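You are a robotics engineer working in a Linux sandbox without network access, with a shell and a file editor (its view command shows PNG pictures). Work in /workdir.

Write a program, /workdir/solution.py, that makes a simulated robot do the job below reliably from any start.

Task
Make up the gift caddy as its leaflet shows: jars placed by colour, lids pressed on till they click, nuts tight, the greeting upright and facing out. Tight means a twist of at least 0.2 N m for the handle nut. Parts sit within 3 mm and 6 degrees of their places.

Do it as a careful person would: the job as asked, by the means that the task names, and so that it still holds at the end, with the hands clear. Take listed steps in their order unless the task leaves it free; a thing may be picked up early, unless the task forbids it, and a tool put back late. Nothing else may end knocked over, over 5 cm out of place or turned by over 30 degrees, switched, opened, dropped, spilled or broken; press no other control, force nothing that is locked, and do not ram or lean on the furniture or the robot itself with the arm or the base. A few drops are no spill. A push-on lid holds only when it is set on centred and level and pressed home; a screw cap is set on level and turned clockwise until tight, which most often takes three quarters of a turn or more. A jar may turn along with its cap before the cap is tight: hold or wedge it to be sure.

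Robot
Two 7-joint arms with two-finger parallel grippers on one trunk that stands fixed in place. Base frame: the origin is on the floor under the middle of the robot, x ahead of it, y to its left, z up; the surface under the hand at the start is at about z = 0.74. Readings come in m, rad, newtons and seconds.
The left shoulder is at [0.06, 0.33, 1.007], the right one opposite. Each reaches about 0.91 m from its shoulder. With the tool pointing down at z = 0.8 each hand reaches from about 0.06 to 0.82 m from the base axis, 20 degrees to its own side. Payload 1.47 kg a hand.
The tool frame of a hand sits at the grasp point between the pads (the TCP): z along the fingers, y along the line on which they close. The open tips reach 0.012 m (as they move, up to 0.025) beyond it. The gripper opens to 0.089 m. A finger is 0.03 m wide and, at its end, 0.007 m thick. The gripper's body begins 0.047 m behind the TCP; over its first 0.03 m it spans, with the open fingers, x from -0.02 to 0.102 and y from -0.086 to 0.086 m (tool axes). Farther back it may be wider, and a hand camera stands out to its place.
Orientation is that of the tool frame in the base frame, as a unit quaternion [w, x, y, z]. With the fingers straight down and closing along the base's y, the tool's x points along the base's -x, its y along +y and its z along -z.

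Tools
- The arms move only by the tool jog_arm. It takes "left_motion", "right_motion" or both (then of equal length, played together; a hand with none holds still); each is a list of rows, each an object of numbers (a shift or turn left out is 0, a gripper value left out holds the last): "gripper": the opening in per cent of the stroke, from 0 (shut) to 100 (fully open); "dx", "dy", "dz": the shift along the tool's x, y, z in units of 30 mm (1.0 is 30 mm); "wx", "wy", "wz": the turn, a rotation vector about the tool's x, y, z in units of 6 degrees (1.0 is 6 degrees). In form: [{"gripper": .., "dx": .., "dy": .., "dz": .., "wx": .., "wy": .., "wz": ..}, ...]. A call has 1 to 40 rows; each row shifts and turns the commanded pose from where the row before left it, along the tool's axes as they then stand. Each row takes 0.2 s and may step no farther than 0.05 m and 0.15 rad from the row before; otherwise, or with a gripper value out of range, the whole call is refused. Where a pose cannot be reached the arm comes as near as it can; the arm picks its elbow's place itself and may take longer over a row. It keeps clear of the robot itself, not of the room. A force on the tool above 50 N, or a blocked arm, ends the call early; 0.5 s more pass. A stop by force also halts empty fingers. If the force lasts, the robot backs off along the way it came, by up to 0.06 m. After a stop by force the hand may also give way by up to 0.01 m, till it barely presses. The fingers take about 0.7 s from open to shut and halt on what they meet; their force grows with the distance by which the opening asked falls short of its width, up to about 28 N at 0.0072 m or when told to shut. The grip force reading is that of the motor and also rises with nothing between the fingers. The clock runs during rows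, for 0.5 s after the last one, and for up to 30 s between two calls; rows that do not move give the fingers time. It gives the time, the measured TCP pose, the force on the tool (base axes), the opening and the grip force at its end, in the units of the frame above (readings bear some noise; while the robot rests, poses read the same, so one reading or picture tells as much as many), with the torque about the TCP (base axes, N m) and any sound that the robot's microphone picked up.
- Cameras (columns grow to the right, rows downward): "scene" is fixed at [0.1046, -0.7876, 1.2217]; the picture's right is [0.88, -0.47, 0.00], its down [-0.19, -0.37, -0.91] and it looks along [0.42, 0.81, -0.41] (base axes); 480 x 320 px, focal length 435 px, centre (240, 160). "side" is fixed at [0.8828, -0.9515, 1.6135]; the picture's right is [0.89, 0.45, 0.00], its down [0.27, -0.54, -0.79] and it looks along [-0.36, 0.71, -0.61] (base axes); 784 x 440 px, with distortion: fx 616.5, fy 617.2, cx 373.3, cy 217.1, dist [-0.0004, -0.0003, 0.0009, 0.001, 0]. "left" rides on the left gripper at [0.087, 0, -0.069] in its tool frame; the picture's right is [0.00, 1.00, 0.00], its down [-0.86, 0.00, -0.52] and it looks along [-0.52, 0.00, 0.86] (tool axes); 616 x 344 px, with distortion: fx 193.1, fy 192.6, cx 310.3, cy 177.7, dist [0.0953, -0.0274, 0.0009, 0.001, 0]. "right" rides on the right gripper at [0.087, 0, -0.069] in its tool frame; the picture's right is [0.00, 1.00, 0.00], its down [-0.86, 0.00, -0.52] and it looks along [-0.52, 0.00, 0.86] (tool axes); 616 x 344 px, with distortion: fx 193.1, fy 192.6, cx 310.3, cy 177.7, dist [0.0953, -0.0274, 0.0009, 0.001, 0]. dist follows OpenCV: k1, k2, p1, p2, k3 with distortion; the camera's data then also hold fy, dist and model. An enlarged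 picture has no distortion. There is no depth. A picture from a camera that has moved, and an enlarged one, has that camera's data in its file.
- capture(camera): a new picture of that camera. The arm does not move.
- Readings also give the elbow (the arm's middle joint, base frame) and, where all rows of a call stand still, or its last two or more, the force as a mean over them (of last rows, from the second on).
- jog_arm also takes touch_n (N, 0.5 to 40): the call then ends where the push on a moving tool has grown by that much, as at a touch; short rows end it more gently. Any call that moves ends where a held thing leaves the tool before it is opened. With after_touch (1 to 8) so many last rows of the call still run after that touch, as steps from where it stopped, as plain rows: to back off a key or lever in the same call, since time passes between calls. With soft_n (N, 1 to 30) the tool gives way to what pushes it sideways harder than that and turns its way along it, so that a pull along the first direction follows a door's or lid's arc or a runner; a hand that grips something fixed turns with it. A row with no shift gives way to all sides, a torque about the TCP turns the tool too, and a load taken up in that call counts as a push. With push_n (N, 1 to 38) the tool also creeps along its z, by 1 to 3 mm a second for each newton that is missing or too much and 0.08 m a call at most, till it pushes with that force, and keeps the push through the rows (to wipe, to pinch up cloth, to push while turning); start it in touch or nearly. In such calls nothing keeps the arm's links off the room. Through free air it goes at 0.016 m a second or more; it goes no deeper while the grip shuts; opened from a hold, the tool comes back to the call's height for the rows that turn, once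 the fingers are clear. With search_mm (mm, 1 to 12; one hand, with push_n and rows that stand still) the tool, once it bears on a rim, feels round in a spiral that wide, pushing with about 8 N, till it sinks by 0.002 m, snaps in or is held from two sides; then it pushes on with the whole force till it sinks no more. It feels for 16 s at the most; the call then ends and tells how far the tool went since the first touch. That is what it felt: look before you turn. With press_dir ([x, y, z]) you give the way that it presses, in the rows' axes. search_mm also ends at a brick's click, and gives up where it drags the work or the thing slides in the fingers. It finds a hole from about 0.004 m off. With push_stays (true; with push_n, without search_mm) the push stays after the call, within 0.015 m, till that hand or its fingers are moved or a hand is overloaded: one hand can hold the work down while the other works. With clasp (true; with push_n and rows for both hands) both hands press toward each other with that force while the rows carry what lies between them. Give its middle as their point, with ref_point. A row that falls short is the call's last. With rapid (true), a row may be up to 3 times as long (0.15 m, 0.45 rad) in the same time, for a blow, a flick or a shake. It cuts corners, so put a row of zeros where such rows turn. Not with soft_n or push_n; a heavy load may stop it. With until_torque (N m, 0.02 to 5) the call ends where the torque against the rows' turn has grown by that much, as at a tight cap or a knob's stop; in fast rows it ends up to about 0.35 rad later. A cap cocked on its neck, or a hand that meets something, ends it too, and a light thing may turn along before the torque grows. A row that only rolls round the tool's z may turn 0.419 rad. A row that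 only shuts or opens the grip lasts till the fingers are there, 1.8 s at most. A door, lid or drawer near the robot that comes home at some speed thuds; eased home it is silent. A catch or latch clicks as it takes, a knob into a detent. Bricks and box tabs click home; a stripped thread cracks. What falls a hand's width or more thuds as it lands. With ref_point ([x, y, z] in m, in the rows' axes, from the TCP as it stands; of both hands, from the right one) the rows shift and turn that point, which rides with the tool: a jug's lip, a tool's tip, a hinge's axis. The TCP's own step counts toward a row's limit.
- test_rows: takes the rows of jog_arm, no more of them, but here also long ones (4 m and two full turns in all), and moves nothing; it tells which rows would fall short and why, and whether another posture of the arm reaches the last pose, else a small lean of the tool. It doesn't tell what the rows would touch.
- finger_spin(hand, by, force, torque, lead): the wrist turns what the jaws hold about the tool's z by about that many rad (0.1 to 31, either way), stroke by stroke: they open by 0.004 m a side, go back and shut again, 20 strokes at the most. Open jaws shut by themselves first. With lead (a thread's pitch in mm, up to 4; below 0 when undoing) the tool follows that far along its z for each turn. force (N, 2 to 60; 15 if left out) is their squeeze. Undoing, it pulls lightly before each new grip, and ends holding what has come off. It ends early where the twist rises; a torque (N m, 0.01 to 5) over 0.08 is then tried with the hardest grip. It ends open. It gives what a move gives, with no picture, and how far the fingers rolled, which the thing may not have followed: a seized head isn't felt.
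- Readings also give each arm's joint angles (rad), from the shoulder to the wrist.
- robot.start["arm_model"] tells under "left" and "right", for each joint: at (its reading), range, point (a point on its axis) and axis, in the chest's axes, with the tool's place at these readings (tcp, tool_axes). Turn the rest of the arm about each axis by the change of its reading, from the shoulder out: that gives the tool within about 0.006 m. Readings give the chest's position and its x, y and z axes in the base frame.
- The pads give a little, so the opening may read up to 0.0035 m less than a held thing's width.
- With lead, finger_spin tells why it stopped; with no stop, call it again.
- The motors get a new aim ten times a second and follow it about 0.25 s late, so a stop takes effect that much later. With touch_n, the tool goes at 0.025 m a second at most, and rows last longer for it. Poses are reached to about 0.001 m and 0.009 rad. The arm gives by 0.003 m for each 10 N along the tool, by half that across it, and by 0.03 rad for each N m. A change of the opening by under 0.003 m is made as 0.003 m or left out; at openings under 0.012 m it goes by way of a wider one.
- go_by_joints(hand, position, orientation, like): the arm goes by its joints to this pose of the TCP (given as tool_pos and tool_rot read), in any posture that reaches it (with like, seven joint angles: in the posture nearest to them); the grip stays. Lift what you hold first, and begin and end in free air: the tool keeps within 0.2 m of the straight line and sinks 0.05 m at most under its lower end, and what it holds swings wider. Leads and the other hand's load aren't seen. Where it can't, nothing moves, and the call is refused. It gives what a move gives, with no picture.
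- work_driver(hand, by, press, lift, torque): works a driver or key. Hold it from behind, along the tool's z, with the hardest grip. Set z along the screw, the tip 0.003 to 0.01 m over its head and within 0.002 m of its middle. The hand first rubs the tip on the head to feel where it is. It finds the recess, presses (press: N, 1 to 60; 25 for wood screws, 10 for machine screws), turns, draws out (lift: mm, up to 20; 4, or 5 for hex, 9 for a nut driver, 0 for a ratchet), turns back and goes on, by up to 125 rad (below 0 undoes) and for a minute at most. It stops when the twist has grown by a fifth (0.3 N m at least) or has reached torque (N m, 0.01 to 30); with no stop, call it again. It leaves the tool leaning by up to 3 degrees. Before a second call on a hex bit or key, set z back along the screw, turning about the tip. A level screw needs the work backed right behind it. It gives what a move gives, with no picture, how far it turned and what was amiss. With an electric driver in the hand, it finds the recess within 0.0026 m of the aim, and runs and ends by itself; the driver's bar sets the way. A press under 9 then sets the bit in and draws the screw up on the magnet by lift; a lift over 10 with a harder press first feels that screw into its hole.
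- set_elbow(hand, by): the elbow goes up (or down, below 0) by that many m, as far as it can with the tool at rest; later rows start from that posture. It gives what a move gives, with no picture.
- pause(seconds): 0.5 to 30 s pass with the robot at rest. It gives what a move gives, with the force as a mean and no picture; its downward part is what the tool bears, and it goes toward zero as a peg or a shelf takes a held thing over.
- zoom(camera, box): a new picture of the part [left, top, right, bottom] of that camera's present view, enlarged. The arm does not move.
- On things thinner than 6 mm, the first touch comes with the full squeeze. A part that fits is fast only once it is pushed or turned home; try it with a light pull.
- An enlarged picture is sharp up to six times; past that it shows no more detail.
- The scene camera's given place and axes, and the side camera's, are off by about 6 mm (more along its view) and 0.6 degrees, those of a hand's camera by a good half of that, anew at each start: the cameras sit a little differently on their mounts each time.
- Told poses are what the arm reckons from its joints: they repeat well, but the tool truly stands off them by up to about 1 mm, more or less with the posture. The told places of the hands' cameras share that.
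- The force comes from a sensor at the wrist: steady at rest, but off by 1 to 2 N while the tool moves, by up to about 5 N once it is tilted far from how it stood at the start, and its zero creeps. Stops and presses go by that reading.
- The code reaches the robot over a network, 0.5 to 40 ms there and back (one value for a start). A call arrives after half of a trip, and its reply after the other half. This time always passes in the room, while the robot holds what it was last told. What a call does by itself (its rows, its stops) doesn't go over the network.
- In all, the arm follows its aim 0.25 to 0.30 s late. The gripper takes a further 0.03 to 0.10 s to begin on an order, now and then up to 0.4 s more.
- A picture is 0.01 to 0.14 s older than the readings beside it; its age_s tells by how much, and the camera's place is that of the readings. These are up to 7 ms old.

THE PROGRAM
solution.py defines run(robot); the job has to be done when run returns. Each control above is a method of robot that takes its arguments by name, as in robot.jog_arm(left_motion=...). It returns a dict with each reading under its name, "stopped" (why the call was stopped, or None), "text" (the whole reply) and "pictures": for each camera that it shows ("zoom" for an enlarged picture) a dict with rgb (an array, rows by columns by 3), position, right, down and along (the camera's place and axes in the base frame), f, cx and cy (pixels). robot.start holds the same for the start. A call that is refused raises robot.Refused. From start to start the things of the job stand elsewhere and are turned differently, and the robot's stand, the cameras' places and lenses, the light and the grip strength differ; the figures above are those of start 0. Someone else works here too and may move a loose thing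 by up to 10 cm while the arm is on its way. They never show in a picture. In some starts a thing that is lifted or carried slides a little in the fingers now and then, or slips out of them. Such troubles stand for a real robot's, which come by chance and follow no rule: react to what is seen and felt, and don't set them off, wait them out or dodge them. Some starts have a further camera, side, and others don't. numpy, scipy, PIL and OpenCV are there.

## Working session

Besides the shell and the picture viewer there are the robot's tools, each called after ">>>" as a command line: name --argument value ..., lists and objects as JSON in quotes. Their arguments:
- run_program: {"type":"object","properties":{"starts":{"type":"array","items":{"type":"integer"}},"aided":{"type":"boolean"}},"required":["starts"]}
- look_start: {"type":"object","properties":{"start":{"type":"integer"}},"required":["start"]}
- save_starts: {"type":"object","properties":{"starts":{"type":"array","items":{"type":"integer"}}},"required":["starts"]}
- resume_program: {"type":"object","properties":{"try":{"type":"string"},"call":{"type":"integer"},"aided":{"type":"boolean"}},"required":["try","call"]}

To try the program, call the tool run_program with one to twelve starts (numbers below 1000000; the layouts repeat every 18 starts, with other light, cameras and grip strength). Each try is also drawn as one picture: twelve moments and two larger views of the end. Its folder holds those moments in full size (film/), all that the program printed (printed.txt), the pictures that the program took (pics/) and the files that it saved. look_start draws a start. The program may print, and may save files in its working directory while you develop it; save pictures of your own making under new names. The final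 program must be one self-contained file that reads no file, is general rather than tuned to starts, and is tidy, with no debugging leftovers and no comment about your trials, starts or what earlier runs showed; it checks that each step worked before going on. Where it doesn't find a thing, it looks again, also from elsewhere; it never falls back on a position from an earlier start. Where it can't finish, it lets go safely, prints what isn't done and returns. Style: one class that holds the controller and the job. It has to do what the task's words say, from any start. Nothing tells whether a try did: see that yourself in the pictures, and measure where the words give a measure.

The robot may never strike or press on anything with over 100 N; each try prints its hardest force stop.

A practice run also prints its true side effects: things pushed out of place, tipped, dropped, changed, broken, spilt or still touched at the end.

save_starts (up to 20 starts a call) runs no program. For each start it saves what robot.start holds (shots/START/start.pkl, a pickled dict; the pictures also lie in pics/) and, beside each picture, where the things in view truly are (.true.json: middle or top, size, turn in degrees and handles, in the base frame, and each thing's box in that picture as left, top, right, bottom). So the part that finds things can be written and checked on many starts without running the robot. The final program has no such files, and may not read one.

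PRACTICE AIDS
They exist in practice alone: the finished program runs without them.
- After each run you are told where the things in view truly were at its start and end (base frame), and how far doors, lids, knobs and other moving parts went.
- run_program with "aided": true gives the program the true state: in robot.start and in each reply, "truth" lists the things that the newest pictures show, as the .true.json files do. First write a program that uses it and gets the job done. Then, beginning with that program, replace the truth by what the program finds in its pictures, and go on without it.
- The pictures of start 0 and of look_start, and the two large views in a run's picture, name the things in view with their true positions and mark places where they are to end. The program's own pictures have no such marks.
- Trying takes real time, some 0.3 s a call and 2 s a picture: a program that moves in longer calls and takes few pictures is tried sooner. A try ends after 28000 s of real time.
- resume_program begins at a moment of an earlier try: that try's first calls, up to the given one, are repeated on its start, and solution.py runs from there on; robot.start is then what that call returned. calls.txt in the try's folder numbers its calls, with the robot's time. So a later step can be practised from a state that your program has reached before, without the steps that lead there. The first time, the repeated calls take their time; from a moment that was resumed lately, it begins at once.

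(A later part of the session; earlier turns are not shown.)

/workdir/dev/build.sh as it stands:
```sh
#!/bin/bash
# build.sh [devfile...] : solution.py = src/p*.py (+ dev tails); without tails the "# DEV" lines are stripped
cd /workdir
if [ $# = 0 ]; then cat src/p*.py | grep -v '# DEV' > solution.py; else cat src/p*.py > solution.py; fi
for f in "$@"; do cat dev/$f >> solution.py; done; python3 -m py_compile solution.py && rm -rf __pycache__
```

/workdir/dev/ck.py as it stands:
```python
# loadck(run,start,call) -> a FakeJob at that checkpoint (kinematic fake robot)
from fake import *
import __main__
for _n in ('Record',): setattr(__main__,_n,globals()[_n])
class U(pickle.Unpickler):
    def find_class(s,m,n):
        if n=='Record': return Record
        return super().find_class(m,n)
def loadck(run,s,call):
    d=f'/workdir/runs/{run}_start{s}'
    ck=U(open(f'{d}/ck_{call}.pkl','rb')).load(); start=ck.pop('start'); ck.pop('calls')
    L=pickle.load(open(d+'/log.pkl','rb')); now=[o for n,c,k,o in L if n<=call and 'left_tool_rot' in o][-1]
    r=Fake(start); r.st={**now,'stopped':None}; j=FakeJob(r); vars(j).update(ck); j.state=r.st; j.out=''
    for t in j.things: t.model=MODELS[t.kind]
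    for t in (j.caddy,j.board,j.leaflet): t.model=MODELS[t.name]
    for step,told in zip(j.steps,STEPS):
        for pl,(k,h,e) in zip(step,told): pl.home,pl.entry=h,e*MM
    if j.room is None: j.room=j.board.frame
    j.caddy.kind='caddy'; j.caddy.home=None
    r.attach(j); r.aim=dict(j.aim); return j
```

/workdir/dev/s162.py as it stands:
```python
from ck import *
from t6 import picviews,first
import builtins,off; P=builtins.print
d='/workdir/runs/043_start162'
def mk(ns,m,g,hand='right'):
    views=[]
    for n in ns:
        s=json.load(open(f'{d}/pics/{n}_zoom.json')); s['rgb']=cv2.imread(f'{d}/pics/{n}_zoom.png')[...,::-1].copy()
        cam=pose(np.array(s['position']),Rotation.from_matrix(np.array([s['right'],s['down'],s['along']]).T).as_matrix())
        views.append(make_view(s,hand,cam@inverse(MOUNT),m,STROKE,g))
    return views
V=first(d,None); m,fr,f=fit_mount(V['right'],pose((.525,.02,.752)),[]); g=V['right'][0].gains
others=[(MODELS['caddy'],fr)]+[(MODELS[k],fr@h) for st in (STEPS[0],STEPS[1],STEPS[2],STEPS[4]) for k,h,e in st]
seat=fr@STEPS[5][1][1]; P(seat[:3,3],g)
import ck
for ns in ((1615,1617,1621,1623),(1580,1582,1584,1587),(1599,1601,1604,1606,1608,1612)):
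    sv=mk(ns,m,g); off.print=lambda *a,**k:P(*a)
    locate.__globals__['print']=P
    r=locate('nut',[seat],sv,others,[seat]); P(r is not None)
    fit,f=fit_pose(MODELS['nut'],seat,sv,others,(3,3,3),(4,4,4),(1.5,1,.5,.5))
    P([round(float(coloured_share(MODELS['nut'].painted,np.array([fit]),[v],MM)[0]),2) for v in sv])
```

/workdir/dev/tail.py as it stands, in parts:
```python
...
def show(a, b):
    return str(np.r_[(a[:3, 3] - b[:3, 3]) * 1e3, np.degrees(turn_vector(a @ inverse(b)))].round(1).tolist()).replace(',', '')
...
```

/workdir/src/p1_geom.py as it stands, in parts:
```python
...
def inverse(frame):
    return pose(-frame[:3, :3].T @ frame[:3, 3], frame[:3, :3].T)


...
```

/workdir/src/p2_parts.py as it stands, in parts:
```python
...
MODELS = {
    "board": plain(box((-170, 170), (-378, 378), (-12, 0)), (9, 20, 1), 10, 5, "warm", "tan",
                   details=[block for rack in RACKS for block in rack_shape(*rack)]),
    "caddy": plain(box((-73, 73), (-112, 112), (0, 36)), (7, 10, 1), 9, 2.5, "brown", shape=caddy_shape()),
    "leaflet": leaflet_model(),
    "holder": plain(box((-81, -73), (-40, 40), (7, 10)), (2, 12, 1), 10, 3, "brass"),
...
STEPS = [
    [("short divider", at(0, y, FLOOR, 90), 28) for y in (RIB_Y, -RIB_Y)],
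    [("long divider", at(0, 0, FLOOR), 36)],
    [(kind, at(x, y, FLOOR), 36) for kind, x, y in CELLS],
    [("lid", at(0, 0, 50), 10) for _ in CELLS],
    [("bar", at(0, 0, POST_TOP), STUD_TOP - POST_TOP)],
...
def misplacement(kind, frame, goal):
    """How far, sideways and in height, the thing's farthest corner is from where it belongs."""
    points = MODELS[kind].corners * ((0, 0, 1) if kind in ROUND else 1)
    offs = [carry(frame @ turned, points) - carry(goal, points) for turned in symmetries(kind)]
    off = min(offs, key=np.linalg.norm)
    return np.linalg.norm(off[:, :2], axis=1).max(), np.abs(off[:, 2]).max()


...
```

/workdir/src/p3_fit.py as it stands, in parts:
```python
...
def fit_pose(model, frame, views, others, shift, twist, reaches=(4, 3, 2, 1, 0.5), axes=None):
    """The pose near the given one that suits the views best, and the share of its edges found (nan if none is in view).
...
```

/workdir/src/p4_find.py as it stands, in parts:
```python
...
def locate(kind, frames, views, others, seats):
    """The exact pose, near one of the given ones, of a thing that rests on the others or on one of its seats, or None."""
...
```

View /workdir/dev/seq162.png

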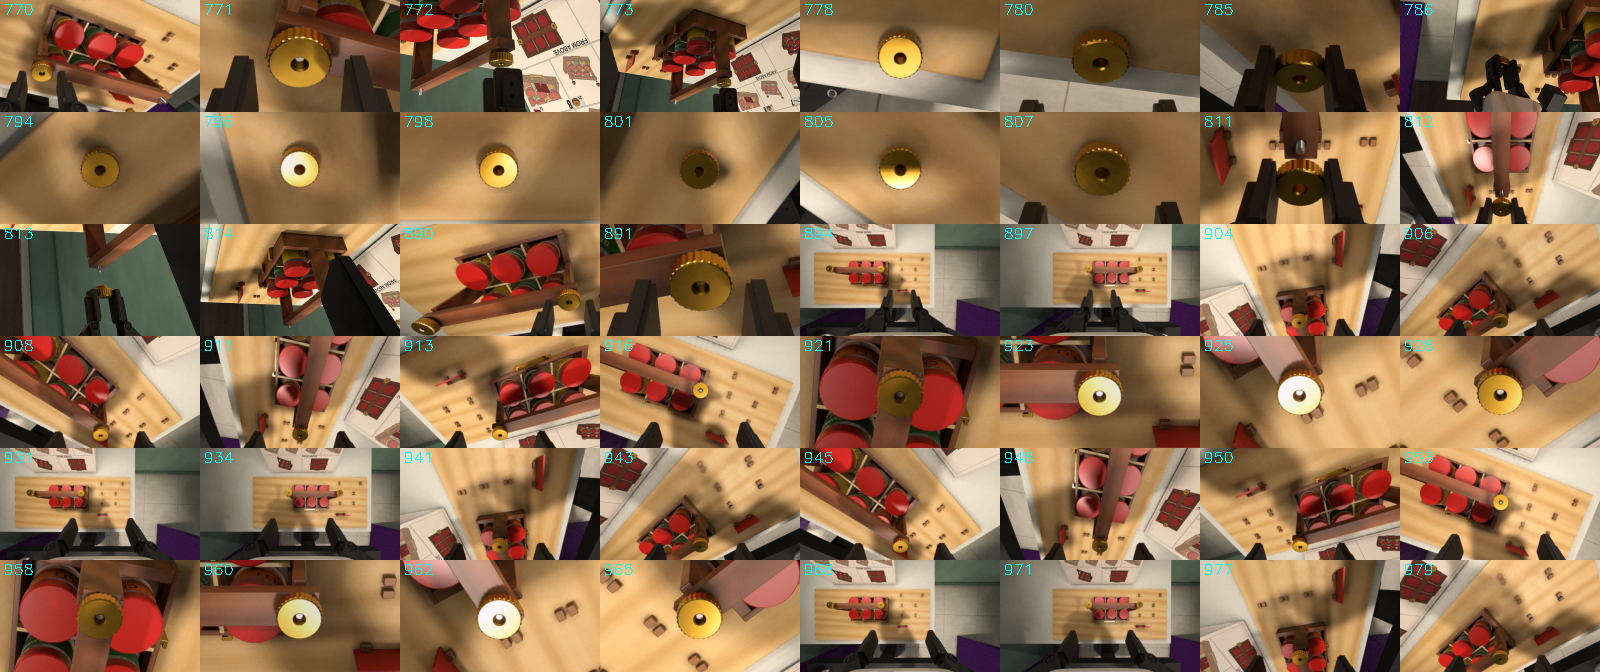

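```bash
cd /workdir && grep -n "def seated" -A10 src/*.py | cut -d- -f3-; grep -n "def misplacement" -A16 src/*.py | cut -d- -f3-; grep -n "def choose" -A45 src/p7_plan.py | cut -d- -f2-; grep -n "def askew" -A5 src/*.py | cut -d- -f3-; sed -n 450,462p src/p4_find.py
```

```text
src/p7_plan.py:291:    def seated(self, thing, place, tolerance):
        """Whether the thing sits in its place, but for the pressing of a lid or the turning of a nut.

        Only a jar has play there; the others' seats keep them from being far aside.
        """
        aside, height = misplacement(thing.kind, thing.frame, self.goal(place))
        return aside < tolerance + (0 if thing.kind in JARS else 6 * MM if thing.kind == "nut" else 2 * MM) \
            and height < tolerance + {"lid": 2 * MM, "nut": MM if thing.fastened else place.entry}.get(thing.kind, 0.5 * MM)
src/p2_parts.py:243:def misplacement(kind, frame, goal):
    """How far, sideways and in height, the thing's farthest corner is from where it belongs."""
    points = MODELS[kind].corners * ((0, 0, 1) if kind in ROUND else 1)
    offs = [carry(frame @ turned, points) - carry(goal, points) for turned in symmetries(kind)]
    off = min(offs, key=np.linalg.norm)
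    return np.linalg.norm(off[:, :2], axis=1).max(), np.abs(off[:, 2]).max()


def pinches(kind):
    """The ways to pinch a thing across its x, and across its z with its x turned up.

    Each is (offset along its y, height of the finger tips, tilt about the line on which they close,
    further depth, cost), in mm and degrees. In the second list the heights count from the thing's middle.
    """
    def both(values):
        return sorted({side * value for value in values for side in (-1, 1)})

181:    def choose(self, places):
        """The next thing to take and how to take it, or None if none can be brought to its place."""
        self.plans = {}
        pairs = [(thing, place) for place in places for thing in self.loose() if thing.kind == place.kind]
        pairs.sort(key=lambda pair: (not self.seated(*pair, 0.006), np.linalg.norm((pair[0].frame - self.caddy.frame)[:3, 3])))
        for thing in self.teetering(places):
            if pick := self.shifting_pick(thing):
                return thing, pick
        for depth, (thing, place) in product(range(3), pairs):
            if pick := self.best_pick(thing, thing.frame, place, depth):
                return thing, pick
        for thing, _ in pairs:
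            if pick := self.shifting_pick(thing):
                return thing, pick
        return None

    def teetering(self, places):
        """The bar, if it hangs tilted over the board's edge while lids are to be pressed on.

        Were it to slide off, no finger would fit between it and the board.
        """
        return [thing for thing in self.loose() if thing.kind == "bar" and places[0].kind == "lid"
                and askew(thing.frame) and abs(beyond(self.board.frame, self.middle(thing)).max()) < 0.02]

    def shifting_pick(self, thing):
        """How to take a thing only to put it down in a better place, or None. This is tried three times at most."""
        if self.failures[thing.name] < 3:
            for pick in self.picks(thing, grasps(thing.kind)) + self.picks(thing, self.rough_grasps(thing)):
                if put := self.any_rest(pick.hand, thing, pick.grasp):
                    self.failures[thing.name] += 1
                    return Record(**vars(pick), put=put)
        return None

    def picks(self, thing, ways):
        """The first few of these ways to take hold of the thing that are open, whatever comes after, best first."""
        found = (self.stance(hand, thing, grasp, thing.frame, NARROW) for grasp in ways for hand in HANDS)
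        return sorted(islice(filter(None, found), 6), key=lambda pick: pick.cost + pick.grasp.cost)

    def any_pick(self, thing):
        """The best way to take hold of the thing where it is, or None."""
        return next(iter(self.picks(thing, grasps(thing.kind))), None)

    @remembered
    def rough_grasps(self, thing):
        """Ways with room to pinch a thing from above, however it lies: off its middle, high up or leaning, if need be."""
        points, obstacles, found = carry(thing.frame, thing.model.hull), self.obstacles(thing), []
src/p1_geom.py:83:def askew(frame):
    """Whether the frame's z is neither about upright nor about level."""
    return 8 < lean(frame) % 90 < 82


def aimed(axis):
            level, share = fit_pose(model, level, views, others, (2, 2, 0.01), (0.01, 0.01, 3), (2, 1, 0.5, 0.5))
            frame, found = (level, share) if share > found - 0.13 else (frame, found)
        coloured = coloured_share(model.painted, frame @ np.array(likenesses(kind)), views, MM).max() if model.painted else 1
        afloat = min(abs(gap(body, frame, others, 0.008)) for body in bulks)
        apart = min(distance_to(other.shape, carry(inverse(place) @ frame, model.middle)) for other, place in others)
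        plain = coloured > (0.25 if kind == "nut" else 0.5)  # Glare can wash out a nut's polished top.
        if found > 0.6 and plain and any(np.all(np.array(misplacement(kind, frame, seat)) < (0.004, 0.009)) for seat in seats):
            afloat, apart = 0.0, np.inf
        count = sum(len(visible_edges(model, frame, view, others)[0]) for view in views)
        print("  LOC", kind, round(found, 2), round(coloured, 2), round(afloat * 1000, 1), count, (carry(frame, model.middle) * 1000).round(1), round(lean(frame)), level is frame)  # DEV
        if found > 0.5 and coloured > 0.2 and afloat < 0.006 and apart > 0.4 * model.half.min() - MM:
            offers.append(((found - 0.45 - 30 * max(afloat - MM, 0)) * count, frame))
    frame = max(offers, key=lambda offer: offer[0])[1] if offers else None
```

```bash
cd /workdir/dev && cat > s162b.py <<'E'
exec(open('s162.py').read().split('import ck')[0])
locate.__globals__['print']=P
for ns in ((812,),(811,812)):
    P('bare stud',ns, locate('nut',[seat],mk(ns,m,g),others,[seat]) is not None)
# the caddy as it stood after the second nut, and how the nut sits against it
rv=mk((904,906,908,911,913,916),m,g)
fr2,f=fit_pose(MODELS['caddy'],fr,rv,others[1:],(3,3,.5),(.05,.05,1),(4,3,2,1,.5,.3)); P(round(f,2),show(fr2,fr))
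o2=[(mm,fr2@inverse(fr)@ff) for mm,ff in others]; s2=fr2@STEPS[5][1][1]
for ns in ((921,923,925,928),(958,960,962,965),(1615,1617,1621,1623)):
    r=locate('nut',[s2],mk(ns,m,g),o2,[s2]); P(ns,(np.array(misplacement('nut',r,s2))*1000).round(1),show(r,s2))
E
python3 s162b.py 2>&1 | cut -c1-150
```

```text
[ 0.52492339 -0.08947622  0.88835623] [0.92243195 0.98181814 1.1197916 ]
  LOC nut 0.44 0.04 3.1 169 [523.1 -86.5 897.8] 2 False
  LOC nut 0.41 0.07 1.2 225 [523.4 -89.7 895.8] 177 False
bare stud (812,) False
  LOC nut 0.38 0.04 2.8 338 [523.2 -86.1 898.3] 5 False
  LOC nut 0.33 0.07 1.7 464 [523.4 -89.3 896.2] 176 False
bare stud (811, 812) False
0.76 
  LOC nut 0.69 0.46 0.0 678 [525.9 -88.2 895.9] 4 False
  LOC nut 0.48 0.45 5.0 930 [525.8 -88.3 900. ] 176 False
(921, 923, 925, 928) [0.9 0.3] 
  LOC nut 0.66 0.46 0.0 678 [525.9 -88.7 895.7] 4 False
  LOC nut 0.49 0.44 4.7 930 [525.6 -88.8 899.6] 177 False
(958, 960, 962, 965) [0.5 0.1] 
  LOC nut 0.67 0.46 0.0 679 [525.6 -88.3 895.6] 3 False
  LOC nut 0.49 0.44 4.6 931 [525.4 -88.4 899.5] 177 False
(1615, 1617, 1621, 1623) [0.7 0. ] 
```

```bash
cd /workdir && dev/build.sh && diff old/solution_043.py solution.py; cp solution.py old/solution_044.py; grep -n "DEV\|checkpoint\|pickle\|open(" solution.py | head
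```

```text
1268,1269c1268,1269
<         if found > 0.6 and coloured > 0.5 \
<                 and any(np.all(np.array(misplacement(kind, frame, seat)) < (0.004, 0.009)) for seat in seats):
---
>         plain = coloured > (0.25 if kind == "nut" else 0.5)  # Glare can wash out a nut's polished top.
>         if found > 0.6 and plain and any(np.all(np.array(misplacement(kind, frame, seat)) < (0.004, 0.009)) for seat in seats):
```

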